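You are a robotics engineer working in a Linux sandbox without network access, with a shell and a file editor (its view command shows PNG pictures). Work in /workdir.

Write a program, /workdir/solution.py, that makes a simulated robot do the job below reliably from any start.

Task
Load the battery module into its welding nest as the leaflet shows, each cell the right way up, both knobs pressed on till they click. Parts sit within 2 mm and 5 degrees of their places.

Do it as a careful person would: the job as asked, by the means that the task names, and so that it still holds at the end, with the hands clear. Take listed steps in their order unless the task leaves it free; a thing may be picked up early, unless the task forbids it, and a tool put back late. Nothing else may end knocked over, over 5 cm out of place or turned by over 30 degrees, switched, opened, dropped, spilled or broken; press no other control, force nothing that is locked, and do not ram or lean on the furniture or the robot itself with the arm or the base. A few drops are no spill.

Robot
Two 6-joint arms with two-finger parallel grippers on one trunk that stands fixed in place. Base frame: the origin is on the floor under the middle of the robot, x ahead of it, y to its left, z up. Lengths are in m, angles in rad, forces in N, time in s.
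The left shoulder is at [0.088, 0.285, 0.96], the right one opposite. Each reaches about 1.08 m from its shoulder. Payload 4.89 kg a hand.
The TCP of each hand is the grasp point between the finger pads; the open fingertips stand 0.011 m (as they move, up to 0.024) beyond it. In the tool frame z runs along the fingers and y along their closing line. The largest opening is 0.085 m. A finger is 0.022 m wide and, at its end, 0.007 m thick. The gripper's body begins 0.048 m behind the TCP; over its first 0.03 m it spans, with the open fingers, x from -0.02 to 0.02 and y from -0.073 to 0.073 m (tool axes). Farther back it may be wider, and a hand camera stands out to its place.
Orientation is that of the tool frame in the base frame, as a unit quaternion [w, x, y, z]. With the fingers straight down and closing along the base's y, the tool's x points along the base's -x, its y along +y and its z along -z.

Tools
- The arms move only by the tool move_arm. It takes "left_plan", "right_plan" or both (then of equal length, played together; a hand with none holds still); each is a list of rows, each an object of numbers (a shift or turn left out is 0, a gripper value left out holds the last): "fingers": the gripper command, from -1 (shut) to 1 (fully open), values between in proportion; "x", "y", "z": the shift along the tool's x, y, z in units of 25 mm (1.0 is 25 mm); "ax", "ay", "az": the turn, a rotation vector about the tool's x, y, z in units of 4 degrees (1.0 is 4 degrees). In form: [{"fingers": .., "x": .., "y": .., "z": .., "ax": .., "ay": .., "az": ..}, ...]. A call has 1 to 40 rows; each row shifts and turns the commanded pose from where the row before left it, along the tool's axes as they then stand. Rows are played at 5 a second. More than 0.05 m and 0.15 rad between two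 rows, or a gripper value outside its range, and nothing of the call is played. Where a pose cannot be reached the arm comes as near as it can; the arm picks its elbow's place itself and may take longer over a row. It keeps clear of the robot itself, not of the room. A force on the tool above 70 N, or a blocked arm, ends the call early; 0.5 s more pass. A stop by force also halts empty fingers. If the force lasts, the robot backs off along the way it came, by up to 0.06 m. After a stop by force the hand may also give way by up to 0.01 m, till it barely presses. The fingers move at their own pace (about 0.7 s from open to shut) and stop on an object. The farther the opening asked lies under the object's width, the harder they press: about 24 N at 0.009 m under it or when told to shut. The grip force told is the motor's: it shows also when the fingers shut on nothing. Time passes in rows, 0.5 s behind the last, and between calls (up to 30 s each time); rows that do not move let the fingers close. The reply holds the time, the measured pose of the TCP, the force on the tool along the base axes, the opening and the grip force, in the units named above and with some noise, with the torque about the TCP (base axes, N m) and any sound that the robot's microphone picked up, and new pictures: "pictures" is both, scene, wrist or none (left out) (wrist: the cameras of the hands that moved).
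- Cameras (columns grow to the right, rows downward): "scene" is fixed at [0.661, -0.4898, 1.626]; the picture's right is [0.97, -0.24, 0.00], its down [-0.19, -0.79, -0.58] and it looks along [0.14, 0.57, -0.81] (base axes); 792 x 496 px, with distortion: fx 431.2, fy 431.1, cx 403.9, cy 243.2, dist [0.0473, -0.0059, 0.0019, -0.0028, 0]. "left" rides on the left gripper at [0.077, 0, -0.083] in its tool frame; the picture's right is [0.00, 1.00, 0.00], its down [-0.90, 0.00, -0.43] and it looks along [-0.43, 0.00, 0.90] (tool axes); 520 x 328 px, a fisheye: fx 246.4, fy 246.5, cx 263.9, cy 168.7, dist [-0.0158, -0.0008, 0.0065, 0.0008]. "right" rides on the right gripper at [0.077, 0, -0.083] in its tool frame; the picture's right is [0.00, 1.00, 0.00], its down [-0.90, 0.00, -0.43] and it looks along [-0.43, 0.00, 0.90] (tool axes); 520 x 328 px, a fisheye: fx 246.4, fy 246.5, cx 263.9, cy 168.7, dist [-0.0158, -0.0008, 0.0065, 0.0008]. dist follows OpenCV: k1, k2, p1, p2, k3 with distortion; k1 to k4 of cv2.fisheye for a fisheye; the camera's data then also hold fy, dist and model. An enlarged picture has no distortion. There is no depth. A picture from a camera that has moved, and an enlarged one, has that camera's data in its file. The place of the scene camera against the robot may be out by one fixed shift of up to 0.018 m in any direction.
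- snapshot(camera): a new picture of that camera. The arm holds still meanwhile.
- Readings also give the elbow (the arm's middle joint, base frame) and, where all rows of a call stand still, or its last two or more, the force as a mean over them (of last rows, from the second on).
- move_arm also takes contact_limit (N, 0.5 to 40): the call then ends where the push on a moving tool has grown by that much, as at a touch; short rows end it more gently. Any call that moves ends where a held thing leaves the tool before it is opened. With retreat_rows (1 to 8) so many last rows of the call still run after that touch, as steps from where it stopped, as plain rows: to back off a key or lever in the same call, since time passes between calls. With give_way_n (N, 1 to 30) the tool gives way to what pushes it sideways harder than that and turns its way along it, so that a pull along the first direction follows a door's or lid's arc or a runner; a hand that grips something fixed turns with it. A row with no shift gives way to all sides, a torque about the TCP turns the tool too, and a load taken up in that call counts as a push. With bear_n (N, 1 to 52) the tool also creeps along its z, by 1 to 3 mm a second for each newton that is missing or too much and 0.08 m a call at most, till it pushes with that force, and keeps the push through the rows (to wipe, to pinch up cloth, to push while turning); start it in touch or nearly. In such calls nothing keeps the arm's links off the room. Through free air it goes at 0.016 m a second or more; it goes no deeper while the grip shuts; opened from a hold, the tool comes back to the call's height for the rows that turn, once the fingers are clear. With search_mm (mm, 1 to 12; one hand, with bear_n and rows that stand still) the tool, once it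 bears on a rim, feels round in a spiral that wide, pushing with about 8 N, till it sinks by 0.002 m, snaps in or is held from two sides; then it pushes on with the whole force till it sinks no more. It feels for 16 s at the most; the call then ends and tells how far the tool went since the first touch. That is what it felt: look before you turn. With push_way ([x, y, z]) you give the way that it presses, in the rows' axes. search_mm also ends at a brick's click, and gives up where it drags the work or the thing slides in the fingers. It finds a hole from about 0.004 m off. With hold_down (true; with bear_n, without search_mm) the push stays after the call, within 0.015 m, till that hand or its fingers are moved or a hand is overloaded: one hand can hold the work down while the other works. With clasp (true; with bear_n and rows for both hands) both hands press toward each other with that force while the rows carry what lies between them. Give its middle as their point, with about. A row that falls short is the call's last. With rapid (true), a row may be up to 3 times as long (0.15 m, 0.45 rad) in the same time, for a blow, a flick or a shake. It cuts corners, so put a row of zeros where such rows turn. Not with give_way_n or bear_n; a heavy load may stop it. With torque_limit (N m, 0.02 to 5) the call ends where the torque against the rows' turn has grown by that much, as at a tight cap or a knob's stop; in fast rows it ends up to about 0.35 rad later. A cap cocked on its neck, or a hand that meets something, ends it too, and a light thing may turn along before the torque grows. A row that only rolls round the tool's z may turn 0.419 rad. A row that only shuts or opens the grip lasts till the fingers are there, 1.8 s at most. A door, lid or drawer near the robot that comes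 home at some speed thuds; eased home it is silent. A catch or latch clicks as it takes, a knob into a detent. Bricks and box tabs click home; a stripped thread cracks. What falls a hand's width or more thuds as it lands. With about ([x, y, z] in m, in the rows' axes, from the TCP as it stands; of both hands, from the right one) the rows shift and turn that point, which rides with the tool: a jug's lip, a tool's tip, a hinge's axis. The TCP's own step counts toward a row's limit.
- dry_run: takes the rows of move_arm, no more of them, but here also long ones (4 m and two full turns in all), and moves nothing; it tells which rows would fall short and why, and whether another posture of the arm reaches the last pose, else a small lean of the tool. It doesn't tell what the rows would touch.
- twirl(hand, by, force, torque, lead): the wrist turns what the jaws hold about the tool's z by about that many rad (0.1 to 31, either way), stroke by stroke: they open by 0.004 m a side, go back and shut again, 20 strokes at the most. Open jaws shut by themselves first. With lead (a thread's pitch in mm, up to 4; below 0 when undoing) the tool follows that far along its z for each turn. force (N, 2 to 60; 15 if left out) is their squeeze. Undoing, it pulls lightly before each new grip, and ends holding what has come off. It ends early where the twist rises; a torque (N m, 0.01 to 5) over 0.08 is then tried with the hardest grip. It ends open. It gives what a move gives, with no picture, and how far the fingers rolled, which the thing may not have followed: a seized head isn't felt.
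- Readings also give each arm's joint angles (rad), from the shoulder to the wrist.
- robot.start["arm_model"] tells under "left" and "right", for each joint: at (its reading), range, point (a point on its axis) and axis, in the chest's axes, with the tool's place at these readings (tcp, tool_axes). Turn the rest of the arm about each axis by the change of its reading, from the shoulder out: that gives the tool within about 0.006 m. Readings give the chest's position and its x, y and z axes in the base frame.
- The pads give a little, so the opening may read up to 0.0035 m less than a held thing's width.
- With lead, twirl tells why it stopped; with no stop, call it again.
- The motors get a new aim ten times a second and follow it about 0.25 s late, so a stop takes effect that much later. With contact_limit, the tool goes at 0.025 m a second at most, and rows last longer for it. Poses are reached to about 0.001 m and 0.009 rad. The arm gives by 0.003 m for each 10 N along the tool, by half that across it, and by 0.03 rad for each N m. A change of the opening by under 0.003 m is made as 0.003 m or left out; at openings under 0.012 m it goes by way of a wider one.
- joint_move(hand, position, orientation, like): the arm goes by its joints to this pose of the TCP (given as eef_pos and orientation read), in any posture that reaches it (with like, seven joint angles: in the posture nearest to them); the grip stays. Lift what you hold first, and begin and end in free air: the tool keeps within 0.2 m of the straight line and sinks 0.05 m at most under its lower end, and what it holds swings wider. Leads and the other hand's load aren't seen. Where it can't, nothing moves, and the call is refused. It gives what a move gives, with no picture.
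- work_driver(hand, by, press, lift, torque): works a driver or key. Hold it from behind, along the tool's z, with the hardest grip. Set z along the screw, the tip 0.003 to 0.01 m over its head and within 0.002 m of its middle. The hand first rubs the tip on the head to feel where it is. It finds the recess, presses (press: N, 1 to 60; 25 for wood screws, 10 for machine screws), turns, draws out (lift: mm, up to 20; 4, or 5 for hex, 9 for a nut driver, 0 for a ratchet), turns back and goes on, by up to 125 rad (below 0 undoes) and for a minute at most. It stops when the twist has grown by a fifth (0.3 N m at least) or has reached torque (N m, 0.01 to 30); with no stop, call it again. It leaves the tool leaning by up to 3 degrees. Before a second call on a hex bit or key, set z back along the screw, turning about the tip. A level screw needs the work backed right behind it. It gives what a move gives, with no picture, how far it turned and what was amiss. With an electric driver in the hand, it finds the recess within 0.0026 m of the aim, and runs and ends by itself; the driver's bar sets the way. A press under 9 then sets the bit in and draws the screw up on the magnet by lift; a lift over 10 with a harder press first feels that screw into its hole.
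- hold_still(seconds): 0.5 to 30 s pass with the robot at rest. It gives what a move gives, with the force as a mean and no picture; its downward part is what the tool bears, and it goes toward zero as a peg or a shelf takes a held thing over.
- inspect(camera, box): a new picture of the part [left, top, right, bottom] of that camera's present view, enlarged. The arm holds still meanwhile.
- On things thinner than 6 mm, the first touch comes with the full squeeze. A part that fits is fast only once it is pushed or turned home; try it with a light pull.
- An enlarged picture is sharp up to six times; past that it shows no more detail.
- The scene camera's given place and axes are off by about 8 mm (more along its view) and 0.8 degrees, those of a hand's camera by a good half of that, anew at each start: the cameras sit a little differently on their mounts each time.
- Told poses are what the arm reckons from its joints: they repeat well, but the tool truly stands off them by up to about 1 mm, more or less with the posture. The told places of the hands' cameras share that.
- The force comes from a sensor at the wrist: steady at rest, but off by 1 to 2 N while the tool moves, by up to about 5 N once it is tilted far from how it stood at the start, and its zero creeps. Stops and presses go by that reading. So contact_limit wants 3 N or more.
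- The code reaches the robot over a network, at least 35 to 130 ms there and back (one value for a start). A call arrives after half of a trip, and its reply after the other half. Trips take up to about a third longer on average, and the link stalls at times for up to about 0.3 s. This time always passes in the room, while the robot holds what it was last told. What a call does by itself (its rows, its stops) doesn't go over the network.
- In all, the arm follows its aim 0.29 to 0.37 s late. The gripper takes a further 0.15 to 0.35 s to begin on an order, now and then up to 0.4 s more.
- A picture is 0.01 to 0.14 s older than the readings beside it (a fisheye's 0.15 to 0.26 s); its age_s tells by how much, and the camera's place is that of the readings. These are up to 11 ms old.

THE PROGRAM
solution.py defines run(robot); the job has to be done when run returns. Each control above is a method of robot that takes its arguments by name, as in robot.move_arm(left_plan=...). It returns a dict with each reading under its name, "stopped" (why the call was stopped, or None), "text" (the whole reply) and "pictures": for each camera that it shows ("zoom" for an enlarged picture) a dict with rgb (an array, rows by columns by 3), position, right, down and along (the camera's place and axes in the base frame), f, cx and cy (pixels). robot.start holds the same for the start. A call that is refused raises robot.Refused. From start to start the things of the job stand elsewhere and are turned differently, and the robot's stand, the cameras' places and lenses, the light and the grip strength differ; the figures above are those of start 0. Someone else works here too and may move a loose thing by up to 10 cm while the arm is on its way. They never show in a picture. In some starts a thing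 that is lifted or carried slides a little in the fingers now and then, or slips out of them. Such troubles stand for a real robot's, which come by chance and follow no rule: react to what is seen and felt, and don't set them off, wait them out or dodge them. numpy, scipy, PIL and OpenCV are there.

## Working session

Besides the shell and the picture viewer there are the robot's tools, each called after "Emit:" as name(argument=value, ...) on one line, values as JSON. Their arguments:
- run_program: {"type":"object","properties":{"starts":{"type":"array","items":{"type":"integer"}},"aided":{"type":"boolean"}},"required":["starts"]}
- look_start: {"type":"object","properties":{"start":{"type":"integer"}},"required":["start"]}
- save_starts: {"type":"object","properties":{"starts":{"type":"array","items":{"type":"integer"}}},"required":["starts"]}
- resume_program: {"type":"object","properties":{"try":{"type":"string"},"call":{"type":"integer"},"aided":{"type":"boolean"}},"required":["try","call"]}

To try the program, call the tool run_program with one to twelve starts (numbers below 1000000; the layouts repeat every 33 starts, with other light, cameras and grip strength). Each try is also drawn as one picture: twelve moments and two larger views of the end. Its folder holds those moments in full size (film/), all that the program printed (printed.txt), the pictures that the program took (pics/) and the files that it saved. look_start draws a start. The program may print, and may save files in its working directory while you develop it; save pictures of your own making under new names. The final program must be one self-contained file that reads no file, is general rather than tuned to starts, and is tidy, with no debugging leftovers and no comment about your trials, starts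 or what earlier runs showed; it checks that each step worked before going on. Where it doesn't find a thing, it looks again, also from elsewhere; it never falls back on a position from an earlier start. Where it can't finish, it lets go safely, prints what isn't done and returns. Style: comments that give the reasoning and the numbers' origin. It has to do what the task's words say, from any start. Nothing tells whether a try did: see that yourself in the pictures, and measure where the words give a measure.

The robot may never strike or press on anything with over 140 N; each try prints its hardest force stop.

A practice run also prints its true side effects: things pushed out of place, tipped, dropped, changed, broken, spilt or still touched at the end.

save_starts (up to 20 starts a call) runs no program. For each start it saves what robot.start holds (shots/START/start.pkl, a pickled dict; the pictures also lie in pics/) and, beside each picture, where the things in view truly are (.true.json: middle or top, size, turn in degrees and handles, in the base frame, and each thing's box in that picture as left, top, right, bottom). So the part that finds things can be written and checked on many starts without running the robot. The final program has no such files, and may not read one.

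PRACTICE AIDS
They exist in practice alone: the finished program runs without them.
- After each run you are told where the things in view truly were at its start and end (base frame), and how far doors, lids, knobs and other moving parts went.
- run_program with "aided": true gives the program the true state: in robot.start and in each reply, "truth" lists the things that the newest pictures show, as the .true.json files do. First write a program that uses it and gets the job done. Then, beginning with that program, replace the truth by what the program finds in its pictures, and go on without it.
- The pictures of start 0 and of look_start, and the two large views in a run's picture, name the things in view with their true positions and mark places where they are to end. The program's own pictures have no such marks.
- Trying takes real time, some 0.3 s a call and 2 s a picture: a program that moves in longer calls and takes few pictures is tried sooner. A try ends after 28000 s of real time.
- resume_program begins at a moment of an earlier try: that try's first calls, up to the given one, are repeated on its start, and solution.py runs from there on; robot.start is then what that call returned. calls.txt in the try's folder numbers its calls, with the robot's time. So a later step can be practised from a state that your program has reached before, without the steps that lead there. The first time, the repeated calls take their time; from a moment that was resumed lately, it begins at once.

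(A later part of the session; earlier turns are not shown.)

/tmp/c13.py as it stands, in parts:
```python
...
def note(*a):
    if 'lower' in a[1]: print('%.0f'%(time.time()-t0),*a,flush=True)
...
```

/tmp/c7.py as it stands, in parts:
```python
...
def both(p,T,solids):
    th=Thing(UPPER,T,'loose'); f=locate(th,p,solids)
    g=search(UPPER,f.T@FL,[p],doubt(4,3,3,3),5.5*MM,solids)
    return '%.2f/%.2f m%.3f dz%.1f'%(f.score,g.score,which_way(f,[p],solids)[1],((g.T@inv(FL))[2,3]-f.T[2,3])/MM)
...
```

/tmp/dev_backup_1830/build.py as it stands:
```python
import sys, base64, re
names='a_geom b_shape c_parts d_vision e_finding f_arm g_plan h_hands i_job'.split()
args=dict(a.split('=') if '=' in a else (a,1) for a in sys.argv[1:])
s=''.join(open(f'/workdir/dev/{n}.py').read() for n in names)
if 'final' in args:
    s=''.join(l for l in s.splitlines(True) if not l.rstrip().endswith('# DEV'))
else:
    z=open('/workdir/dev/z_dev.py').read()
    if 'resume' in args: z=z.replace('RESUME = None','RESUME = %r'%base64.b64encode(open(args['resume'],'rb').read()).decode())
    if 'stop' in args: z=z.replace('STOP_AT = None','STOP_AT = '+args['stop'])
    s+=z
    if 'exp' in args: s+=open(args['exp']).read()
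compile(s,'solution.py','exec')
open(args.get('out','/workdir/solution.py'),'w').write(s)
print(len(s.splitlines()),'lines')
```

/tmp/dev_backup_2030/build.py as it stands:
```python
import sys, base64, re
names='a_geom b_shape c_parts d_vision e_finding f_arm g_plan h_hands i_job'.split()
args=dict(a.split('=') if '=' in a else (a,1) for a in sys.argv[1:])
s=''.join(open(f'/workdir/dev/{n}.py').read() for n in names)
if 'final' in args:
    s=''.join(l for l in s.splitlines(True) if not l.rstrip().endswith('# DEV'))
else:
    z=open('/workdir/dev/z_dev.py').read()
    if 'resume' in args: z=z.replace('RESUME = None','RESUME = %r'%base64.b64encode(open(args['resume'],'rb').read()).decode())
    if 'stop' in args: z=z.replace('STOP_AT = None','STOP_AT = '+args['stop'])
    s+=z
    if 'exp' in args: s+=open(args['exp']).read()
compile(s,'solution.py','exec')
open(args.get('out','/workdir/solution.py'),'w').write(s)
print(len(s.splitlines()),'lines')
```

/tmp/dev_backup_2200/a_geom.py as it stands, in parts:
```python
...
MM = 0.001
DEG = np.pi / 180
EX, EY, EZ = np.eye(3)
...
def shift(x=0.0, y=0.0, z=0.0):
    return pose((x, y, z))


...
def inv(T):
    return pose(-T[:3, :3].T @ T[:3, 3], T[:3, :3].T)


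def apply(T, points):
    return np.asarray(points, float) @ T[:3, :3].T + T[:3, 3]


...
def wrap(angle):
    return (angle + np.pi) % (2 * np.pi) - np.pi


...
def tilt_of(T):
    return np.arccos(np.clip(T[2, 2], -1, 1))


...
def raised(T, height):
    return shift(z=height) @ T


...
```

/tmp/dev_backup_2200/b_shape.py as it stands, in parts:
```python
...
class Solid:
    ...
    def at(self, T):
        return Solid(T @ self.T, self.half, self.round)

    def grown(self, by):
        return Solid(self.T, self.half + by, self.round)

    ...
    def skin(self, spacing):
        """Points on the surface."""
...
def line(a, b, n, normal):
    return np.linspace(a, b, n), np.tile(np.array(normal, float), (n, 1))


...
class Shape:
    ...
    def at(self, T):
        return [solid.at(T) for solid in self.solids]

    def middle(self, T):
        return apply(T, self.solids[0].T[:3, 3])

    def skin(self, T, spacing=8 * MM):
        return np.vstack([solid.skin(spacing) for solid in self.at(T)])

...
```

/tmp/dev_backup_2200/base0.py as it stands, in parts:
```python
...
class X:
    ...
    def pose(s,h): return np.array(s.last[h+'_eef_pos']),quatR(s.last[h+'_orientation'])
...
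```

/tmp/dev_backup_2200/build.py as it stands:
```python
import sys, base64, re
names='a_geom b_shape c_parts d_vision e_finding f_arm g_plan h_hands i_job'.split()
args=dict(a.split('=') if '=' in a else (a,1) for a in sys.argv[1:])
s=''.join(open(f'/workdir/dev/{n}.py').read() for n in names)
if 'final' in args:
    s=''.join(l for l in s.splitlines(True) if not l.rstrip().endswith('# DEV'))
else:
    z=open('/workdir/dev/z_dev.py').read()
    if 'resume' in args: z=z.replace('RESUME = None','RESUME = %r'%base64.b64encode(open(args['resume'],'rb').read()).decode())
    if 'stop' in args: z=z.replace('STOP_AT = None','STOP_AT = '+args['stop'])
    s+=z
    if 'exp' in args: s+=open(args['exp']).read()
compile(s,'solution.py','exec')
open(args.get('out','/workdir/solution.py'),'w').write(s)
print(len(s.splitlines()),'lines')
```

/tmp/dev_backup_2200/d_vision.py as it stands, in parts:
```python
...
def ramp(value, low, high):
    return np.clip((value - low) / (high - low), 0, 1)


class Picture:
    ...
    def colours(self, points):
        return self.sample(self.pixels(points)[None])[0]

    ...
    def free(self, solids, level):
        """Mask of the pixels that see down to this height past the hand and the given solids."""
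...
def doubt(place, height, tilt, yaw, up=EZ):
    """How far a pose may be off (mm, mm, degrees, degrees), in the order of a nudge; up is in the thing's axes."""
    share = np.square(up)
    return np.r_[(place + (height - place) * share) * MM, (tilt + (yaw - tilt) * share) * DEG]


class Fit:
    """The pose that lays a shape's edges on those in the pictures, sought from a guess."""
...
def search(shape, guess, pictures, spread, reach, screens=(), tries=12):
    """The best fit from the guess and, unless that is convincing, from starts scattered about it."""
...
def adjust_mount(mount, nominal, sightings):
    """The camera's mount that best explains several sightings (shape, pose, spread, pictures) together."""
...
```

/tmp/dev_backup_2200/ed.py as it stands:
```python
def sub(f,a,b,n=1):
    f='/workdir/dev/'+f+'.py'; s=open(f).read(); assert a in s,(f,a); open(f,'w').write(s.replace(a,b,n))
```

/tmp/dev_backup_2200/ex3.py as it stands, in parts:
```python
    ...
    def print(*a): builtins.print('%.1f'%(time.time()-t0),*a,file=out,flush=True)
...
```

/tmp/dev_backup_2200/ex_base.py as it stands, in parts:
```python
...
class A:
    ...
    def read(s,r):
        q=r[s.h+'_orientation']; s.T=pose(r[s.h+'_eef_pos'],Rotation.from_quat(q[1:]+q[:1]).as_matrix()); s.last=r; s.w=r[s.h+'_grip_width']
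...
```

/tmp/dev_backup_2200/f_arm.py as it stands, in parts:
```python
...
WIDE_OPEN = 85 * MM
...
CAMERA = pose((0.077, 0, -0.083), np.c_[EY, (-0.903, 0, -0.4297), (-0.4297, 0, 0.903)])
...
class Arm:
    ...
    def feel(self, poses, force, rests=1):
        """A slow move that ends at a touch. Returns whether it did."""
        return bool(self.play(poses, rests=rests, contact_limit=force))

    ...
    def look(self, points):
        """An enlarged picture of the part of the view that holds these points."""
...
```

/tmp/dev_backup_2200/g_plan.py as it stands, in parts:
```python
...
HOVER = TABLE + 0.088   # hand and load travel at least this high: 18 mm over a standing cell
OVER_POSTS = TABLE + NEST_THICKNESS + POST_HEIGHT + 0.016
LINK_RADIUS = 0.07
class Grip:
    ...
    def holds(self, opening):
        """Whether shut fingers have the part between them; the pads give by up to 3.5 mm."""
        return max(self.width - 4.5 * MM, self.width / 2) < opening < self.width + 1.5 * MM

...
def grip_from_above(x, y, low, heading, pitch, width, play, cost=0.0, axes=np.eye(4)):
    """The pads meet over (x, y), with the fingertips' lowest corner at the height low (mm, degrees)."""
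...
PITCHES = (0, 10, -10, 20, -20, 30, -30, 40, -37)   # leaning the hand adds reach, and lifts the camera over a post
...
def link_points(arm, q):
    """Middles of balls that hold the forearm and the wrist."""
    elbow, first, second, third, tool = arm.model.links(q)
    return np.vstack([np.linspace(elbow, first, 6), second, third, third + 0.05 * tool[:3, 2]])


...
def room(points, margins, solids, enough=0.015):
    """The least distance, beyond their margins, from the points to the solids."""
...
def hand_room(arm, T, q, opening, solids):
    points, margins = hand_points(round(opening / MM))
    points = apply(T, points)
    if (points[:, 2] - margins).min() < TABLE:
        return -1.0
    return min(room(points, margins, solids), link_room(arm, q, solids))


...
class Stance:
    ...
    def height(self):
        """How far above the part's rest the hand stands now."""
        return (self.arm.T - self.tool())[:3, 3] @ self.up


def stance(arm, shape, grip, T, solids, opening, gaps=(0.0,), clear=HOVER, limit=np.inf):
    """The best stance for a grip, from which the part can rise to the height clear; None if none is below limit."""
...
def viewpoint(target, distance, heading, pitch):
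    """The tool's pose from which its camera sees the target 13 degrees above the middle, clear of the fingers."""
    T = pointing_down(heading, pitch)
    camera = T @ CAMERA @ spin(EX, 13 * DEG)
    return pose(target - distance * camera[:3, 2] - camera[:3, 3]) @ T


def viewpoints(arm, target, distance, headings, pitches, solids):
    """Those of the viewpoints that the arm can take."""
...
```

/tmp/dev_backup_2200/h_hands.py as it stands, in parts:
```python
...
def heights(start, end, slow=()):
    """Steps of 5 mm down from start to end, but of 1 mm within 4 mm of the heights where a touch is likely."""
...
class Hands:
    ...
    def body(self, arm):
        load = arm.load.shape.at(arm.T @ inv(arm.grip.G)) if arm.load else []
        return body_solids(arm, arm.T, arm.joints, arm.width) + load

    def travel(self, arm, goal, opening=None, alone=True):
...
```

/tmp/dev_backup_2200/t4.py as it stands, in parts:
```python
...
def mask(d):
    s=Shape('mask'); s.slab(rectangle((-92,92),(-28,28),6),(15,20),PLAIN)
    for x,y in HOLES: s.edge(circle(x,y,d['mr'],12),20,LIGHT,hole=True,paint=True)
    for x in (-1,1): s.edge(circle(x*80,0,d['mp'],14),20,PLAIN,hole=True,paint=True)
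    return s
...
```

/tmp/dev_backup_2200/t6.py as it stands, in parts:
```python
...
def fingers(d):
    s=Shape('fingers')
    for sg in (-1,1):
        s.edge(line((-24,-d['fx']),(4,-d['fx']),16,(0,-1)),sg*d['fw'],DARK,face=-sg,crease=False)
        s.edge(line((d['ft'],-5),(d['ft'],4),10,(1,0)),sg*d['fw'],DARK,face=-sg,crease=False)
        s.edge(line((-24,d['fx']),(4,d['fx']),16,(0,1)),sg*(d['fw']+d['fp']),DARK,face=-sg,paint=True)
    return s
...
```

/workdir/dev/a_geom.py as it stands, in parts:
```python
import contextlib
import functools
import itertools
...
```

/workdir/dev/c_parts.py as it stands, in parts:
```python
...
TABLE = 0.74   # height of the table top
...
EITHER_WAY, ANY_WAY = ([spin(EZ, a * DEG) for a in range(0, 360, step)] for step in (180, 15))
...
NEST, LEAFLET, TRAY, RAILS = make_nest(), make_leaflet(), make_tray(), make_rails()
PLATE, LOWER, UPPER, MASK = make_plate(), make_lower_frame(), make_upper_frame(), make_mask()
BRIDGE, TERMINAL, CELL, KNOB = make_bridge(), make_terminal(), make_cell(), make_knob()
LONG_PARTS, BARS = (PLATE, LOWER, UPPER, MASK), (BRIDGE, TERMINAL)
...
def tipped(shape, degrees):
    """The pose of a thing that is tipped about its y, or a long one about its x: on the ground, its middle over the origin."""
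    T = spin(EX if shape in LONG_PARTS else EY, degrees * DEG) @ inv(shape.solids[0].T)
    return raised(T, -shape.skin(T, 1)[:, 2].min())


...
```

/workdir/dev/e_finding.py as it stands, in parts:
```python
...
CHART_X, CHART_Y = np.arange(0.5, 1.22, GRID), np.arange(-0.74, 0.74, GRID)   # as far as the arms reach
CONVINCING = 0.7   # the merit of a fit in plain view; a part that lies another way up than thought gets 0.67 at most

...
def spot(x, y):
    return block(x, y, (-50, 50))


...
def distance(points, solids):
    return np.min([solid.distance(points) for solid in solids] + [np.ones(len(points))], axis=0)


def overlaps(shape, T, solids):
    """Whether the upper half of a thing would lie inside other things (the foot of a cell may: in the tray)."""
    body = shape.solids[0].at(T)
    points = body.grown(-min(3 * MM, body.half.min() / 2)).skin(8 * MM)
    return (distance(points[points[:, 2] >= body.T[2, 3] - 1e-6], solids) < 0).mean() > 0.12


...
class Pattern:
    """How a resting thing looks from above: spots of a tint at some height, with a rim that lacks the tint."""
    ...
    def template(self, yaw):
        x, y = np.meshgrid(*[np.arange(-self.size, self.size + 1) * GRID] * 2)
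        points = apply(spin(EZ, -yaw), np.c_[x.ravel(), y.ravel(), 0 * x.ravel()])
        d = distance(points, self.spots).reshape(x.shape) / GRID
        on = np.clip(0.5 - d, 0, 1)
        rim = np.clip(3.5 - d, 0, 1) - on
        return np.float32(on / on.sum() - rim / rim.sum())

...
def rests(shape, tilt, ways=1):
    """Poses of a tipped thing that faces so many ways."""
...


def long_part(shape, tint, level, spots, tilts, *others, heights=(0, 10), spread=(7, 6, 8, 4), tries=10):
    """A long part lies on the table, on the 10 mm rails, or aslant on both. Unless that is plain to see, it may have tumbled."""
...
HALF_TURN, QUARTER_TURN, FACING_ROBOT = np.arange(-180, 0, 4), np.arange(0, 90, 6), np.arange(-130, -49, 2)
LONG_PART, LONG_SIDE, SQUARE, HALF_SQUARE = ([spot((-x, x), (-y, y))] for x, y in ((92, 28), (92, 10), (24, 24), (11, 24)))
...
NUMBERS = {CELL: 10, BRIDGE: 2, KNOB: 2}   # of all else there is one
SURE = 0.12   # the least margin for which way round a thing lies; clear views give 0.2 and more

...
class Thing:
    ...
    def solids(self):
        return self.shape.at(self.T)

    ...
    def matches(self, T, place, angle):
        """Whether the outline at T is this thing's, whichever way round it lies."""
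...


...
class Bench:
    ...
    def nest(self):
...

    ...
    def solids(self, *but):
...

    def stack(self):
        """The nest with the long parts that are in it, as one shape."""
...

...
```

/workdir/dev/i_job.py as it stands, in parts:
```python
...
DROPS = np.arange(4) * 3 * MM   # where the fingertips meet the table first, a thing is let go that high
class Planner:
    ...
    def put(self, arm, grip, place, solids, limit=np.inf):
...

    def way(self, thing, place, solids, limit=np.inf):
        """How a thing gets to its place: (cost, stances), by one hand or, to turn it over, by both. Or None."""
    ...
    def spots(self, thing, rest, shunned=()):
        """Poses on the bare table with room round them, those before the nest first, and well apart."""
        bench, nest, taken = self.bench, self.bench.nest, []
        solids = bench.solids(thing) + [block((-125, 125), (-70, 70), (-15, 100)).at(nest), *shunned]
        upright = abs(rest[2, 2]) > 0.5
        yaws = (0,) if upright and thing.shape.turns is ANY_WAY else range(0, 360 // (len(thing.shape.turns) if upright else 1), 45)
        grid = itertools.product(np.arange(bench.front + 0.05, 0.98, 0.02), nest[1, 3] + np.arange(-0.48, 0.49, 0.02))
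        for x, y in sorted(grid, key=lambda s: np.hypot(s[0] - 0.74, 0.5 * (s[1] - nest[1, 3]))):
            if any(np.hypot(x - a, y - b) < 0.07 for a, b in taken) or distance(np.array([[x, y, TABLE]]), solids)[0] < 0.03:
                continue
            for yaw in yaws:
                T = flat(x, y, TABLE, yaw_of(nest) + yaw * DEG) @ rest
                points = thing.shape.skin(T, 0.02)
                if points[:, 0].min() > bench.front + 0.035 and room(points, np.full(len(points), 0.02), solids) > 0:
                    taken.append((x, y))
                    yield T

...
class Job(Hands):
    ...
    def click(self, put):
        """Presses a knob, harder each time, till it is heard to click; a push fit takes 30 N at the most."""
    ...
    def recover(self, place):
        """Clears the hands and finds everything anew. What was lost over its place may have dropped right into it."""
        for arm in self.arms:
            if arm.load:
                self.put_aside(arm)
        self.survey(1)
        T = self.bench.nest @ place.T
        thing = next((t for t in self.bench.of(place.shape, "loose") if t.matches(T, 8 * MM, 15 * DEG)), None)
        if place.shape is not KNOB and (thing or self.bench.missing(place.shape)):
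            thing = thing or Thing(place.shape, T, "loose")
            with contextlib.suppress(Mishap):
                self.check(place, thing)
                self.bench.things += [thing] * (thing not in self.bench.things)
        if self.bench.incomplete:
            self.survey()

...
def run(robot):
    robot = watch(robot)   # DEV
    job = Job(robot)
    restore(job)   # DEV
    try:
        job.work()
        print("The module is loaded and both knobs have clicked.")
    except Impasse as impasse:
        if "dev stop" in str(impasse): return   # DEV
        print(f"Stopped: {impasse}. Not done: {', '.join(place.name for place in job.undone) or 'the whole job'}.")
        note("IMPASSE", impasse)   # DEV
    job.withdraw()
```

```bash
cd /workdir; python3 dev/build.py final out=/tmp/final.py; awk 'length>125 {print NR": "length": "$0}' /tmp/final.py; python3 -m pyflakes /tmp/final.py; grep -n "note\|DEV\|open(\|pickle" /tmp/final.py; cat dev/ed.py; python3 - <<'E'
import ast,re,collections
s=open('/tmp/final.py').read()
t=ast.parse(s)
names=set()
for n in ast.walk(t):
    if isinstance(n,(ast.FunctionDef,ast.ClassDef)): names.add(n.name)
    if isinstance(n,ast.Name) and isinstance(n.ctx,ast.Store): names.add(n.id)
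    if isinstance(n,ast.Attribute) and isinstance(n.ctx,ast.Store): names.add(n.attr)
    if isinstance(n,ast.arg): names.add(n.arg)
c=collections.Counter(re.findall(r'\w+',s))
print([n for n in names if c[n]<2])
# unused locals
for f in ast.walk(t):
    if isinstance(f,ast.FunctionDef):
        st={n.id for n in ast.walk(f) if isinstance(n,ast.Name) and isinstance(n.ctx,ast.Store)}|{a.arg for a in f.args.args}
        ld={n.id for n in ast.walk(f) if isinstance(n,ast.Name) and isinstance(n.ctx,ast.Load)}
        u=st-ld-{'_','self'}
        if u: print(f.name,u)
E
```

```text
2275 lines
501: 127:     """The pose of a thing that is tipped about its y, or a long one about its x: on the ground, its middle over the origin."""
828: 154:     return {"red": red, "blue": blue, "cell": np.maximum(red, blue), "warm": ramp(r - b, 0.1, 0.22) * (1 - red), "green": ramp(2 * g - r - b, 0.12, 0.28),
836: 141:         strokes = (cv2.line(np.zeros((23, 23), np.uint8), (x, y), (22 - x, 22 - y), 1) for i in (0, 5, 11, 17) for x, y in ((i, 0), (22, i)))
888: 134:     """The long parts' outline also fits one another and the table's edge: the mask has to show its holes, the others their colour."""
892: 126:     corners = apply(fit.T @ fit.shape.solids[0].T, np.array(list(itertools.product((-82, -72, 72, 82), (-18, 18), [0]))) * MM)
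942: 130:                 if (len(found) < wanted and fit.score > 0.55 and fit.merit > self.least and not overlaps(self.shape, fit.T, taken)
957: 129:     """A long part lies on the table, on the 10 mm rails, or aslant on both. Unless that is plain to see, it may have tumbled."""
1075: 128:         return doubt(4, 0.7, 0.3, 4) if level and self.shape.skin(self.T, 1)[:, 2].min() < TABLE + 3 * MM else doubt(4, 3, 3, 3)
1085: 126:     """The best fit near where a thing was last seen. A small thing that has fallen may rest another way than it seemed to."""
1089: 134:         fit = max(fit, search(shape, raised(thing.T, 4 * MM), [picture], doubt(4, 2, 1, 3), 5.5 * MM, screens), key=lambda f: f.merit)
1096: 126:         if tilt_of(ground) < 9 * DEG and ground[2, 3] < TABLE + 4 * MM:   # the table tells its height better than the picture
1143: 131:         alike = [solid.grown(0.02 * EZ) for t in self.things if t is not thing and t.shape in (*BARS, UPPER) for solid in t.solids]
1173: 127:         if thing.shape in LONG_PARTS and tilt_of(thing.T) < 10 * DEG and distance(thing.shape.skin(level), others).min() > -MM:
1257: 130:             if self.load and ("left the tool" in (reply["stopped"] or "") or opening is None and not self.grip.holds(self.width)):
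1294: 129:         picture = self.look(apply(self.T, [(x, y, z) for x in (-0.012, 0.012) for y in (-0.052, 0.052) for z in (-0.03, 0.016)]))
1386: 139:     return [grip_from_above(x, 0, low, heading, pitch, width, play, extra + (play < 6) - 0.9 * (pitch / 25) ** 2, inv(tipped(shape, tilt)))
1399: 128:     LOWER: [grip_from_above(80, 0, 33, heading, pitch, 19, 7, 3) for heading in range(0, 360, 20) for pitch in PITCHES + (50,)],
1591: 134:                      if link_points(arm, way[2])[:, 2].min() > HOVER + LINK_RADIUS] for arm, grip in ((giver, held), (taker, wanted))]
1627: 140:     return fit.score > 0.5 and fit.merit > 0.4 and np.hypot(x, y) < 2 * MM and abs(z) < 3 * MM and fit.T[:3, 2] @ T[:3, 2] > np.cos(3 * DEG)
1689: 139:             for T in itertools.islice(viewpoints(arm, apply(bench.nest, 0.03 * EZ), distance, headings, (0, -10, -20), bench.solids()), 1):
1753: 126:         if shape in (*BARS, KNOB):   # a small part shows its depth only to 2 mm: unless it has clearly slid, it sits as taken
1830: 130:         fit = search(thing.shape, take.T, [picture], doubt(3, 3, 3, 3), 5.5 * MM, self.body(giver)[:-len(thing.shape.solids)], 20)
1844: 131: FAIR, AWKWARD = 5, 7   # costs of a way: most are under the first; over the second, the arm is at its limits or has hardly any room
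1846: 135: SET_DOWN = {CELL: ((0, 180), (90,)), KNOB: ((0,), (90,)), BRIDGE: ((0, 55, 68, 76), (180,)), TERMINAL: ((0, 30, -55, -67), (90, -152))}
1912: 132:         yaws = (0,) if upright and thing.shape.turns is ANY_WAY else range(0, 360 // (len(thing.shape.turns) if upright else 1), 45)
1938: 138:                 puts = ((pick, stance(pick.arm, shape, pick.grip, T, solids, pick.grip.release, DROPS, limit=2.5)) for pick in handy[:25])
1964: 130:         for length, azimuth in itertools.product((0.04, 0.07, 0.11, 0.16), sorted(range(0, 360, 15), key=lambda a: abs(a - 180))):
1980: 126:         if thing.shape not in LONG_PARTS or abs(thing.T[2, 1]) < 0.5 or middle[0] + 0.05 * along[0] < self.bench.front + 0.02:
2144: 128:                 arm.feel([pose(put.up * (h - put.height())) @ arm.T for h in heights(above + 5 * MM, put.height())[-2::-1]], 20)
def sub(f,a,b,n=1):
    f='/workdir/dev/'+f+'.py'; s=open(f).read(); assert a in s,(f,a); open(f,'w').write(s.replace(a,b,n))
['run', 'wrap']
bore {'shape'}
python3.13: No module named pyflakes
```

```bash
cd /workdir; cp -r dev /tmp/dev_backup_0020; for f in dev/[a-i]_*.py; do awk -v f=$f 'length>120 && $0 !~ /# DEV$/ {print f":"NR": "$0}' $f; done | cut -c5-; grep -n "wrap(" dev/*.py | head
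```

```text
c_parts.py:177:     """The pose of a thing that is tipped about its y, or a long one about its x: on the ground, its middle over the origin."""
e_finding.py:17:     return {"red": red, "blue": blue, "cell": np.maximum(red, blue), "warm": ramp(r - b, 0.1, 0.22) * (1 - red), "green": ramp(2 * g - r - b, 0.12, 0.28),
e_finding.py:25:         strokes = (cv2.line(np.zeros((23, 23), np.uint8), (x, y), (22 - x, 22 - y), 1) for i in (0, 5, 11, 17) for x, y in ((i, 0), (22, i)))
e_finding.py:77:     """The long parts' outline also fits one another and the table's edge: the mask has to show its holes, the others their colour."""
e_finding.py:81:     corners = apply(fit.T @ fit.shape.solids[0].T, np.array(list(itertools.product((-82, -72, 72, 82), (-18, 18), [0]))) * MM)
e_finding.py:116:         scores = np.array([cv2.filter2D(shown, -1, self.template(a), borderType=cv2.BORDER_CONSTANT) for a in self.turns])
e_finding.py:131:                 if (len(found) < wanted and fit.score > 0.55 and fit.merit > self.least and not overlaps(self.shape, fit.T, taken)
e_finding.py:146:     """A long part lies on the table, on the 10 mm rails, or aslant on both. Unless that is plain to see, it may have tumbled."""
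e_finding.py:156: LONG_PART, LONG_SIDE, SQUARE, HALF_SQUARE = ([spot((-x, x), (-y, y))] for x, y in ((92, 28), (92, 10), (24, 24), (11, 24)))
e_finding.py:166:     *long_part(LOWER, "dark", 24, LONG_PART, [22, 116, 180],   # on its side, its sleeves draw the dark patch 10 mm their way
e_finding.py:167:                ("dark", 24, LONG_PART, [turned @ shift(y=0.01) @ tipped(LOWER, 90) for turned in EITHER_WAY]), tries=16),
e_finding.py:179:     Pattern(TERMINAL, "warm", 7, HALF_SQUARE, HALF_TURN, rests(TERMINAL, -152, 2) + rests(TERMINAL, 90, 2), (5, 2, 4, 5)),
e_finding.py:264:         return doubt(4, 0.7, 0.3, 4) if level and self.shape.skin(self.T, 1)[:, 2].min() < TABLE + 3 * MM else doubt(4, 3, 3, 3)
e_finding.py:274:     """The best fit near where a thing was last seen. A small thing that has fallen may rest another way than it seemed to."""
e_finding.py:278:         fit = max(fit, search(shape, raised(thing.T, 4 * MM), [picture], doubt(4, 2, 1, 3), 5.5 * MM, screens), key=lambda f: f.merit)
e_finding.py:285:         if tilt_of(ground) < 9 * DEG and ground[2, 3] < TABLE + 4 * MM:   # the table tells its height better than the picture
e_finding.py:332:         alike = [solid.grown(0.02 * EZ) for t in self.things if t is not thing and t.shape in (*BARS, UPPER) for solid in t.solids]
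e_finding.py:349:             # What has fallen may lie on the nest, tray and flat parts, or on the lower frame, cells or mask in the nest.
e_finding.py:356:                 if old.certainty > thing.certainty and old.shape is thing.shape and old.matches(thing.T, 6 * MM, 6 * DEG):
e_finding.py:362:         if thing.shape in LONG_PARTS and tilt_of(thing.T) < 10 * DEG and distance(thing.shape.skin(level), others).min() > -MM:
f_arm.py:66:             if self.load and ("left the tool" in (reply["stopped"] or "") or opening is None and not self.grip.holds(self.width)):
f_arm.py:104:         picture = self.look(apply(self.T, [(x, y, z) for x in (-0.012, 0.012) for y in (-0.052, 0.052) for z in (-0.03, 0.016)]))
g_plan.py:78:     """For a thing that lies tipped: a hand that leans one way to take it and the other way to leave it rolls it upright."""
g_plan.py:79:     return [grip_from_above(x, 0, low, heading, pitch, width, play, extra + (play < 6) - 0.9 * (pitch / 25) ** 2, inv(tipped(shape, tilt)))
g_plan.py:80:             for tilt in tilts for x in alongs for heading in (0, 180) for pitch in (0, 20, -20, 35, -35, 45, -45, 53, 60)
g_plan.py:92:     LOWER: [grip_from_above(80, 0, 33, heading, pitch, 19, 7, 3) for heading in range(0, 360, 20) for pitch in PITCHES + (50,)],
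g_plan.py:248:                 and all(free(T) > min(0.012, free(end) - 2 * MM) for leg, end in ((out, start), (in_, goal)) for T in leg)):
g_plan.py:284:                      if link_points(arm, way[2])[:, 2].min() > HOVER + LINK_RADIUS] for arm, grip in ((giver, held), (taker, wanted))]
h_hands.py:24:     return fit.score > 0.5 and fit.merit > 0.4 and np.hypot(x, y) < 2 * MM and abs(z) < 3 * MM and fit.T[:3, 2] @ T[:3, 2] > np.cos(3 * DEG)
h_hands.py:57:                 self.travel(arm, viewpoint(target, 0.43, np.pi + 3 * aside, pitch * DEG), None if arm.load else WIDE_OPEN)
h_hands.py:86:             for T in itertools.islice(viewpoints(arm, apply(bench.nest, 0.03 * EZ), distance, headings, (0, -10, -20), bench.solids()), 1):
h_hands.py:96:         arm.mount, (_, arm.nest) = adjust_mount(arm.mount, CAMERA, [pads, (NEST, fit.T, doubt(4, 0.7, 0.05, 2), pictures)])
h_hands.py:106:         fit = Fit(bench.stack(), bench.nest, [picture], doubt(1.5, 0.7, 0.05, 0.4), 2 * MM, others + list(screens), arm.nest)
h_hands.py:154:         """Measures how the load sits in the fingers. The pads fix it along their closing line and leave it free about it."""
h_hands.py:158:         if shape in (*BARS, KNOB):   # a small part shows its depth only to 2 mm: unless it has clearly slid, it sits as taken
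h_hands.py:239:         fit = search(thing.shape, take.T, [picture], doubt(3, 3, 3, 3), 5.5 * MM, self.body(giver)[:-len(thing.shape.solids)], 20)
i_job.py:7: FAIR, AWKWARD = 5, 7   # costs of a way: most are under the first; over the second, the arm is at its limits or has hardly any room
i_job.py:8: # The tilts at which the small things are set down: those from which they can go to their place, and those halfway there.
i_job.py:9: SET_DOWN = {CELL: ((0, 180), (90,)), KNOB: ((0,), (90,)), BRIDGE: ((0, 55, 68, 76), (180,)), TERMINAL: ((0, 30, -55, -67), (90, -152))}
i_job.py:37:         return stance(arm, place.shape, grip, self.bench.nest @ place.T, solids, grip.release, place.gaps, OVER_POSTS, limit)
i_job.py:75:         yaws = (0,) if upright and thing.shape.turns is ANY_WAY else range(0, 360 // (len(thing.shape.turns) if upright else 1), 45)
i_job.py:78:             if any(np.hypot(x - a, y - b) < 0.07 for a, b in taken) or distance(np.array([[x, y, TABLE]]), solids)[0] < 0.03:
i_job.py:99:             handy = [pick for pick in picks if min((rest @ turned @ pick.grip.G)[2, 2] for turned in shape.turns) < -0.45]
i_job.py:101:                 puts = ((pick, stance(pick.arm, shape, pick.grip, T, solids, pick.grip.release, DROPS, limit=2.5)) for pick in handy[:25])
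i_job.py:110:         """Stances between which shut fingers push a thing this far, their tips starting from the point tips; or None."""
i_job.py:116:             if all(q is not None and hand_room(arm, T @ grip.G, q, 0, solids + thing.shape.at(T)) > 0 for T, q in steps):
i_job.py:127:         for length, azimuth in itertools.product((0.04, 0.07, 0.11, 0.16), sorted(range(0, 360, 15), key=lambda a: abs(a - 180))):
i_job.py:143:         if thing.shape not in LONG_PARTS or abs(thing.T[2, 1]) < 0.5 or middle[0] + 0.05 * along[0] < self.bench.front + 0.02:
i_job.py:264:         if place.shape in BARS:   # copper hardly shows against the orange frame; a bar that has slid is found out by touch
i_job.py:316:                 arm.feel([pose(put.up * (h - put.height())) @ arm.T for h in heights(above + 5 * MM, put.height())[-2::-1]], 20)
i_job.py:332:         """Looks whether a thing sits in its place. If not, it is taken out again, like anything that lies on the nest."""
dev/a_geom.py:67:def wrap(angle):
```

```bash
cd /workdir; cat > /tmp/tidy1.py <<'E'
exec(open('/workdir/dev/ed.py').read())
sub('a_geom','''def wrap(angle):
    return (angle + np.pi) % (2 * np.pi) - np.pi


''','')
sub('a_geom','''import contextlib
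import functools''','''"""Loads the battery module into its welding nest, in the order of the leaflet.

    insulating plate, lower frame (sleeves up), ten cells (red end up where the nest is marked +),
    upper frame (narrow bay at the right), terminal bar (tab outward), two bridge bars, welding mask,
    and two knobs that are pressed onto the posts till they click.

The parts' play is a few tenths of a millimetre, far less than the cameras' given places are good for. So:

  * Each hand's camera is first measured against its own finger pads and the nest.
  * Every thing has a model of its edges. Colour proposes where it is; fitting the edges gives its pose.
  * A part is looked at just before it is gripped, again in the fingers, and again in its place. It is
    lowered by feel, giving way to its guide.
  * Grips are chosen from a list by reach and clearance. A cell that must be turned over changes hands;
    a part that can't go straight to its place goes by way of a free spot on the table.
  * Whatever fails (a part has moved, slipped or doesn't seat) raises Mishap: the hands are cleared,
    the table is surveyed anew, and the work goes on from what is then seen.
"""

import contextlib
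import functools''')
sub('c_parts','''    """The pose of a thing that is tipped about its y, or a long one about its x: on the ground, its middle over the origin."""''',
 '''    """The pose of a thing tipped about its y (a long one about its x): on the ground, its middle over the origin."""''')
sub('e_finding','''CONVINCING = 0.7   # the merit of a fit in plain view; a part that lies another way up than thought gets 0.67 at most''',
 '''CONVINCING = 0.7   # the merit of a fit in plain view; the wrong way up, two thirds of a part's edges may still match''')
sub('e_finding','''    return {"red": red, "blue": blue, "cell": np.maximum(red, blue), "warm": ramp(r - b, 0.1, 0.22) * (1 - red), "green": ramp(2 * g - r - b, 0.12, 0.28),
            "dark": ramp(colours.max(axis=-1), 0.58, 0.42),
            "black": ramp(colours.max(axis=-1), 0.34, 0.2)}''',
'''    return {"red": red, "blue": blue, "cell": np.maximum(red, blue),
            "warm": ramp(r - b, 0.1, 0.22) * (1 - red),   # copper and orange
            "green": ramp(2 * g - r - b, 0.12, 0.28),
            "dark": ramp(colours.max(axis=-1), 0.58, 0.42),
            "black": ramp(colours.max(axis=-1), 0.34, 0.2)}''')
sub('e_finding','''        strokes = (cv2.line(np.zeros((23, 23), np.uint8), (x, y), (22 - x, 22 - y), 1) for i in (0, 5, 11, 17) for x, y in ((i, 0), (22, i)))''',
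'''        strokes = (cv2.line(np.zeros((23, 23), np.uint8), (x, y), (22 - x, 22 - y), 1)
                   for i in (0, 5, 11, 17) for x, y in ((i, 0), (22, i)))''')
sub('e_finding','''    """The long parts' outline also fits one another and the table's edge: the mask has to show its holes, the others their colour."""''',
'''    """The long parts share one outline, so the mask has to show its holes, and the others their colour."""''')
sub('e_finding','''    corners = apply(fit.T @ fit.shape.solids[0].T, np.array(list(itertools.product((-82, -72, 72, 82), (-18, 18), [0]))) * MM)
''','''    corners = np.array([(x, y, 0) for x in (-82, -72, 72, 82) for y in (-18, 18)]) * MM
    corners = apply(fit.T @ fit.shape.solids[0].T, corners)
''')
sub('e_finding','''        scores = np.array([cv2.filter2D(shown, -1, self.template(a), borderType=cv2.BORDER_CONSTANT) for a in self.turns])''',
'''        scores = np.array([cv2.filter2D(shown, -1, self.template(yaw), borderType=cv2.BORDER_CONSTANT)
                           for yaw in self.turns])''')
sub('e_finding','''                if (len(found) < wanted and fit.score > 0.55 and fit.merit > self.least and not overlaps(self.shape, fit.T, taken)
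''','''                if (len(found) < wanted and fit.score > 0.55 and fit.merit > self.least
                        and not overlaps(self.shape, fit.T, taken)
''')
sub('e_finding','''    """A long part lies on the table, on the 10 mm rails, or aslant on both. Unless that is plain to see, it may have tumbled."""''',
'''    """A long part lies on the table, on the 10 mm rails or aslant on both; else it may have tumbled."""''')
sub('e_finding','''LONG_PART, LONG_SIDE, SQUARE, HALF_SQUARE = ([spot((-x, x), (-y, y))] for x, y in ((92, 28), (92, 10), (24, 24), (11, 24)))''',
'''LONG_PART, LONG_SIDE = [spot((-92, 92), (-28, 28))], [spot((-92, 92), (-10, 10))]
SQUARE, HALF_SQUARE = [spot((-24, 24), (-24, 24))], [spot((-11, 11), (-24, 24))]''')
sub('e_finding','''    *long_part(LOWER, "dark", 24, LONG_PART, [22, 116, 180],   # on its side, its sleeves draw the dark patch 10 mm their way
               ("dark", 24, LONG_PART, [turned @ shift(y=0.01) @ tipped(LOWER, 90) for turned in EITHER_WAY]), tries=16),''',
'''    *long_part(LOWER, "dark", 24, LONG_PART, [22, 116, 180],
               # On its side, its sleeves draw the dark patch 10 mm their way.
               ("dark", 24, LONG_PART, [turned @ shift(y=0.01) @ tipped(LOWER, 90) for turned in EITHER_WAY]),
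               tries=16),''')
sub('e_finding','''    Pattern(TERMINAL, "warm", 7, HALF_SQUARE, HALF_TURN, rests(TERMINAL, -152, 2) + rests(TERMINAL, 90, 2), (5, 2, 4, 5)),''',
'''    Pattern(TERMINAL, "warm", 7, HALF_SQUARE, HALF_TURN, rests(TERMINAL, -152, 2) + rests(TERMINAL, 90, 2),
            (5, 2, 4, 5)),''')
sub('e_finding','''        return doubt(4, 0.7, 0.3, 4) if level and self.shape.skin(self.T, 1)[:, 2].min() < TABLE + 3 * MM else doubt(4, 3, 3, 3)''',
'''        low = self.shape.skin(self.T, 1)[:, 2].min() < TABLE + 3 * MM
        return doubt(4, 0.7, 0.3, 4) if level and low else doubt(4, 3, 3, 3)''')
sub('e_finding','''    """The best fit near where a thing was last seen. A small thing that has fallen may rest another way than it seemed to."""''',
'''    """The best fit near where a thing was last seen. A fallen thing may rest another way than it seemed to."""''')
sub('e_finding','''        fit = max(fit, search(shape, raised(thing.T, 4 * MM), [picture], doubt(4, 2, 1, 3), 5.5 * MM, screens), key=lambda f: f.merit)''',
'''        higher = search(shape, raised(thing.T, 4 * MM), [picture], doubt(4, 2, 1, 3), 5.5 * MM, screens)
        fit = max(fit, higher, key=lambda f: f.merit)''')
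sub('e_finding','''        if tilt_of(ground) < 9 * DEG and ground[2, 3] < TABLE + 4 * MM:   # the table tells its height better than the picture
''','''        if tilt_of(ground) < 9 * DEG and ground[2, 3] < TABLE + 4 * MM:
            # The table tells its height better than the picture does.
''')
sub('e_finding','''        alike = [solid.grown(0.02 * EZ) for t in self.things if t is not thing and t.shape in (*BARS, UPPER) for solid in t.solids]''',
'''        alike = [solid.grown(0.02 * EZ) for t in self.things if t is not thing and t.shape in (*BARS, UPPER)
                 for solid in t.solids]''')
sub('e_finding','''            # What has fallen may lie on the nest, tray and flat parts, or on the lower frame, cells or mask in the nest.''',
'''            # What has fallen may lie on the nest, tray or a flat part, or on the stack: lower frame, cells or mask.''')
sub('e_finding','''                if old.certainty > thing.certainty and old.shape is thing.shape and old.matches(thing.T, 6 * MM, 6 * DEG):''',
'''                if (old.certainty > thing.certainty and old.shape is thing.shape
                        and old.matches(thing.T, 6 * MM, 6 * DEG)):''')
sub('e_finding','''        if thing.shape in LONG_PARTS and tilt_of(thing.T) < 10 * DEG and distance(thing.shape.skin(level), others).min() > -MM:''',
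'''        if (thing.shape in LONG_PARTS and tilt_of(thing.T) < 10 * DEG
                and distance(thing.shape.skin(level), others).min() > -MM):''')
sub('e_finding','''SURE = 0.12   # the least margin for which way round a thing lies; clear views give 0.2 and more''',
'''SURE = 0.12   # the least margin for which way round a thing lies: about half the contrast of a well-lit wall''')
sub('f_arm','''            if self.load and ("left the tool" in (reply["stopped"] or "") or opening is None and not self.grip.holds(self.width)):''',
'''            if self.load and ("left the tool" in (reply["stopped"] or "")
                              or opening is None and not self.grip.holds(self.width)):''')
sub('f_arm','''        picture = self.look(apply(self.T, [(x, y, z) for x in (-0.012, 0.012) for y in (-0.052, 0.052) for z in (-0.03, 0.016)]))''',
'''        corners = list(itertools.product((-0.012, 0.012), (-0.052, 0.052), (-0.03, 0.016)))
        picture = self.look(apply(self.T, corners))''')
sub('g_plan','''    """For a thing that lies tipped: a hand that leans one way to take it and the other way to leave it rolls it upright."""
    return [grip_from_above(x, 0, low, heading, pitch, width, play, extra + (play < 6) - 0.9 * (pitch / 25) ** 2, inv(tipped(shape, tilt)))
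            for tilt in tilts for x in alongs for heading in (0, 180) for pitch in (0, 20, -20, 35, -35, 45, -45, 53, 60)
''','''    """A hand that leans one way to take a tipped thing, and the other way to leave it, rolls it upright."""
    return [grip_from_above(x, 0, low, heading, pitch, width, play, extra + (play < 6) - 0.9 * (pitch / 25) ** 2,
                            inv(tipped(shape, tilt)))
            for tilt in tilts for x in alongs for heading in (0, 180)
            for pitch in (0, 20, -20, 35, -35, 45, -45, 53, 60)
''')
sub('g_plan','''    LOWER: [grip_from_above(80, 0, 33, heading, pitch, 19, 7, 3) for heading in range(0, 360, 20) for pitch in PITCHES + (50,)],''',
'''    LOWER: [grip_from_above(80, 0, 33, heading, pitch, 19, 7, 3)   # by a sleeve
            for heading in range(0, 360, 20) for pitch in PITCHES + (50,)],''')
sub('g_plan','''                and all(free(T) > min(0.012, free(end) - 2 * MM) for leg, end in ((out, start), (in_, goal)) for T in leg)):''',
'''                and all(free(T) > min(0.012, free(end) - 2 * MM)
                        for leg, end in ((out, start), (in_, goal)) for T in leg)):''')
sub('g_plan','''                     if link_points(arm, way[2])[:, 2].min() > HOVER + LINK_RADIUS] for arm, grip in ((giver, held), (taker, wanted))]''',
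'''                     if link_points(arm, way[2])[:, 2].min() > HOVER + LINK_RADIUS]
                    for arm, grip in ((giver, held), (taker, wanted))]''')
sub('h_hands','''    return fit.score > 0.5 and fit.merit > 0.4 and np.hypot(x, y) < 2 * MM and abs(z) < 3 * MM and fit.T[:3, 2] @ T[:3, 2] > np.cos(3 * DEG)''',
'''    level = fit.T[:3, 2] @ T[:3, 2] > np.cos(3 * DEG)
    return fit.score > 0.5 and fit.merit > 0.4 and np.hypot(x, y) < 2 * MM and abs(z) < 3 * MM and level''')
sub('h_hands','''                self.travel(arm, viewpoint(target, 0.43, np.pi + 3 * aside, pitch * DEG), None if arm.load else WIDE_OPEN)''',
'''                view = viewpoint(target, 0.43, np.pi + 3 * aside, pitch * DEG)
                self.travel(arm, view, None if arm.load else WIDE_OPEN)''')
sub('h_hands','''            for T in itertools.islice(viewpoints(arm, apply(bench.nest, 0.03 * EZ), distance, headings, (0, -10, -20), bench.solids()), 1):''',
'''            views = viewpoints(arm, apply(bench.nest, 0.03 * EZ), distance, headings, (0, -10, -20), bench.solids())
            for T in itertools.islice(views, 1):''')
sub('h_hands','''        arm.mount, (_, arm.nest) = adjust_mount(arm.mount, CAMERA, [pads, (NEST, fit.T, doubt(4, 0.7, 0.05, 2), pictures)])''',
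'''        nest = NEST, fit.T, doubt(4, 0.7, 0.05, 2), pictures
        arm.mount, (_, arm.nest) = adjust_mount(arm.mount, CAMERA, [pads, nest])''')
sub('h_hands','''        fit = Fit(bench.stack(), bench.nest, [picture], doubt(1.5, 0.7, 0.05, 0.4), 2 * MM, others + list(screens), arm.nest)''',
'''        spread = doubt(1.5, 0.7, 0.05, 0.4)
        fit = Fit(bench.stack(), bench.nest, [picture], spread, 2 * MM, others + list(screens), arm.nest)''')
sub('h_hands','''        """Measures how the load sits in the fingers. The pads fix it along their closing line and leave it free about it."""''',
'''        """Measures how the load sits. The pads fix it along their closing line and leave it free about that line."""''')
sub('h_hands','''        if shape in (*BARS, KNOB):   # a small part shows its depth only to 2 mm: unless it has clearly slid, it sits as taken
''','''        if shape in (*BARS, KNOB):
            # A small part shows its depth only to 2 mm: unless it has clearly slid, it sits as it was taken.
''')
sub('h_hands','''        fit = search(thing.shape, take.T, [picture], doubt(3, 3, 3, 3), 5.5 * MM, self.body(giver)[:-len(thing.shape.solids)], 20)''',
'''        screens = self.body(giver)[:-len(thing.shape.solids)]
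        fit = search(thing.shape, take.T, [picture], doubt(3, 3, 3, 3), 5.5 * MM, screens, 20)''')
sub('i_job','''FAIR, AWKWARD = 5, 7   # costs of a way: most are under the first; over the second, the arm is at its limits or has hardly any room
# The tilts at which the small things are set down: those from which they can go to their place, and those halfway there.
SET_DOWN = {CELL: ((0, 180), (90,)), KNOB: ((0,), (90,)), BRIDGE: ((0, 55, 68, 76), (180,)), TERMINAL: ((0, 30, -55, -67), (90, -152))}''',
'''# Costs of a way: an easy one is under the first; over the second, the arm is at its limits or has hardly any room.
FAIR, AWKWARD = 5, 7
# The tilts at which the small things are set down: those from which they can go to their place, and those halfway.
SET_DOWN = {CELL: ((0, 180), (90,)), KNOB: ((0,), (90,)),
            BRIDGE: ((0, 55, 68, 76), (180,)), TERMINAL: ((0, 30, -55, -67), (90, -152))}''')
sub('i_job','''        return stance(arm, place.shape, grip, self.bench.nest @ place.T, solids, grip.release, place.gaps, OVER_POSTS, limit)''',
'''        T = self.bench.nest @ place.T
        return stance(arm, place.shape, grip, T, solids, grip.release, place.gaps, OVER_POSTS, limit)''')
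sub('i_job','''        upright = abs(rest[2, 2]) > 0.5
        yaws = (0,) if upright and thing.shape.turns is ANY_WAY else range(0, 360 // (len(thing.shape.turns) if upright else 1), 45)
''','''        yaws = range(0, 360 // (len(thing.shape.turns) if abs(rest[2, 2]) > 0.5 else 1), 45)
''')
sub('i_job','''            if any(np.hypot(x - a, y - b) < 0.07 for a, b in taken) or distance(np.array([[x, y, TABLE]]), solids)[0] < 0.03:''',
'''            if (any(np.hypot(x - a, y - b) < 0.07 for a, b in taken)
                    or distance(np.array([[x, y, TABLE]]), solids)[0] < 0.03):''')
sub('i_job','''            handy = [pick for pick in picks if min((rest @ turned @ pick.grip.G)[2, 2] for turned in shape.turns) < -0.45]''',
'''            handy = [pick for pick in picks   # those that will still point down with the thing at that tilt
                     if min((rest @ turned @ pick.grip.G)[2, 2] for turned in shape.turns) < -0.45]''')
sub('i_job','''                puts = ((pick, stance(pick.arm, shape, pick.grip, T, solids, pick.grip.release, DROPS, limit=2.5)) for pick in handy[:25])''',
'''                puts = ((pick, stance(pick.arm, shape, pick.grip, T, solids, pick.grip.release, DROPS, limit=2.5))
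                        for pick in handy[:25])''')
sub('i_job','''        """Stances between which shut fingers push a thing this far, their tips starting from the point tips; or None."""''',
'''        """Stances between which shut fingers, starting at the point tips, push a thing this far; or None."""''')
sub('i_job','''            if all(q is not None and hand_room(arm, T @ grip.G, q, 0, solids + thing.shape.at(T)) > 0 for T, q in steps):''',
'''            if all(q is not None and hand_room(arm, T @ grip.G, q, 0, solids + thing.shape.at(T)) > 0
                   for T, q in steps):''')
sub('i_job','''        for length, azimuth in itertools.product((0.04, 0.07, 0.11, 0.16), sorted(range(0, 360, 15), key=lambda a: abs(a - 180))):''',
'''        azimuths = sorted(range(0, 360, 15), key=lambda a: abs(a - 180))   # toward the robot first
        for length, azimuth in itertools.product((0.04, 0.07, 0.11, 0.16), azimuths):''')
sub('i_job','''        if thing.shape not in LONG_PARTS or abs(thing.T[2, 1]) < 0.5 or middle[0] + 0.05 * along[0] < self.bench.front + 0.02:''',
'''        on_its_side = thing.shape in LONG_PARTS and abs(thing.T[2, 1]) >= 0.5
        if not on_its_side or middle[0] + 0.05 * along[0] < self.bench.front + 0.02:''')
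sub('i_job','''        if place.shape in BARS:   # copper hardly shows against the orange frame; a bar that has slid is found out by touch''',
'''        if place.shape in BARS:   # copper hardly shows against the orange frame; touch tells if a bar has slid''')
sub('i_job','''                arm.feel([pose(put.up * (h - put.height())) @ arm.T for h in heights(above + 5 * MM, put.height())[-2::-1]], 20)''',
'''                back_up = heights(above + 5 * MM, put.height())[-2::-1]
                arm.feel([pose(put.up * (h - put.height())) @ arm.T for h in back_up], 20)''')
sub('i_job','''        """Looks whether a thing sits in its place. If not, it is taken out again, like anything that lies on the nest."""''',
'''        """Looks whether a thing sits in its place. If not, it is taken out again like anything on the nest."""''')
E
python3 /tmp/tidy1.py; python3 dev/build.py final out=/tmp/final.py; awk 'length>120 {print NR": "length": "$0}' /tmp/final.py; grep -n "wrap(" dev/*.py
```

```text
2328 lines
```

```bash
cd /workdir; cat > /tmp/tidy2.py <<'E'
exec(open('/workdir/dev/ed.py').read())
sub('i_job','''    except Impasse as impasse:
        if "dev stop" in str(impasse): return   # DEV
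        print(f"Stopped: {impasse}. Not done: {', '.join(place.name for place in job.undone) or 'the whole job'}.")
        note("IMPASSE", impasse)   # DEV
''','''    except Exception as reason:   # an impasse or anything unforeseen: the hands must still end empty and clear
        if "dev stop" in str(reason): return   # DEV
        print(f"Stopped: {reason}. Not done: {', '.join(place.name for place in job.undone) or 'the whole job'}.")
        note("IMPASSE", __import__("traceback").format_exc())   # DEV
''')
E
python3 /tmp/tidy2.py; python3 dev/build.py
```

```text
2482 lines
```

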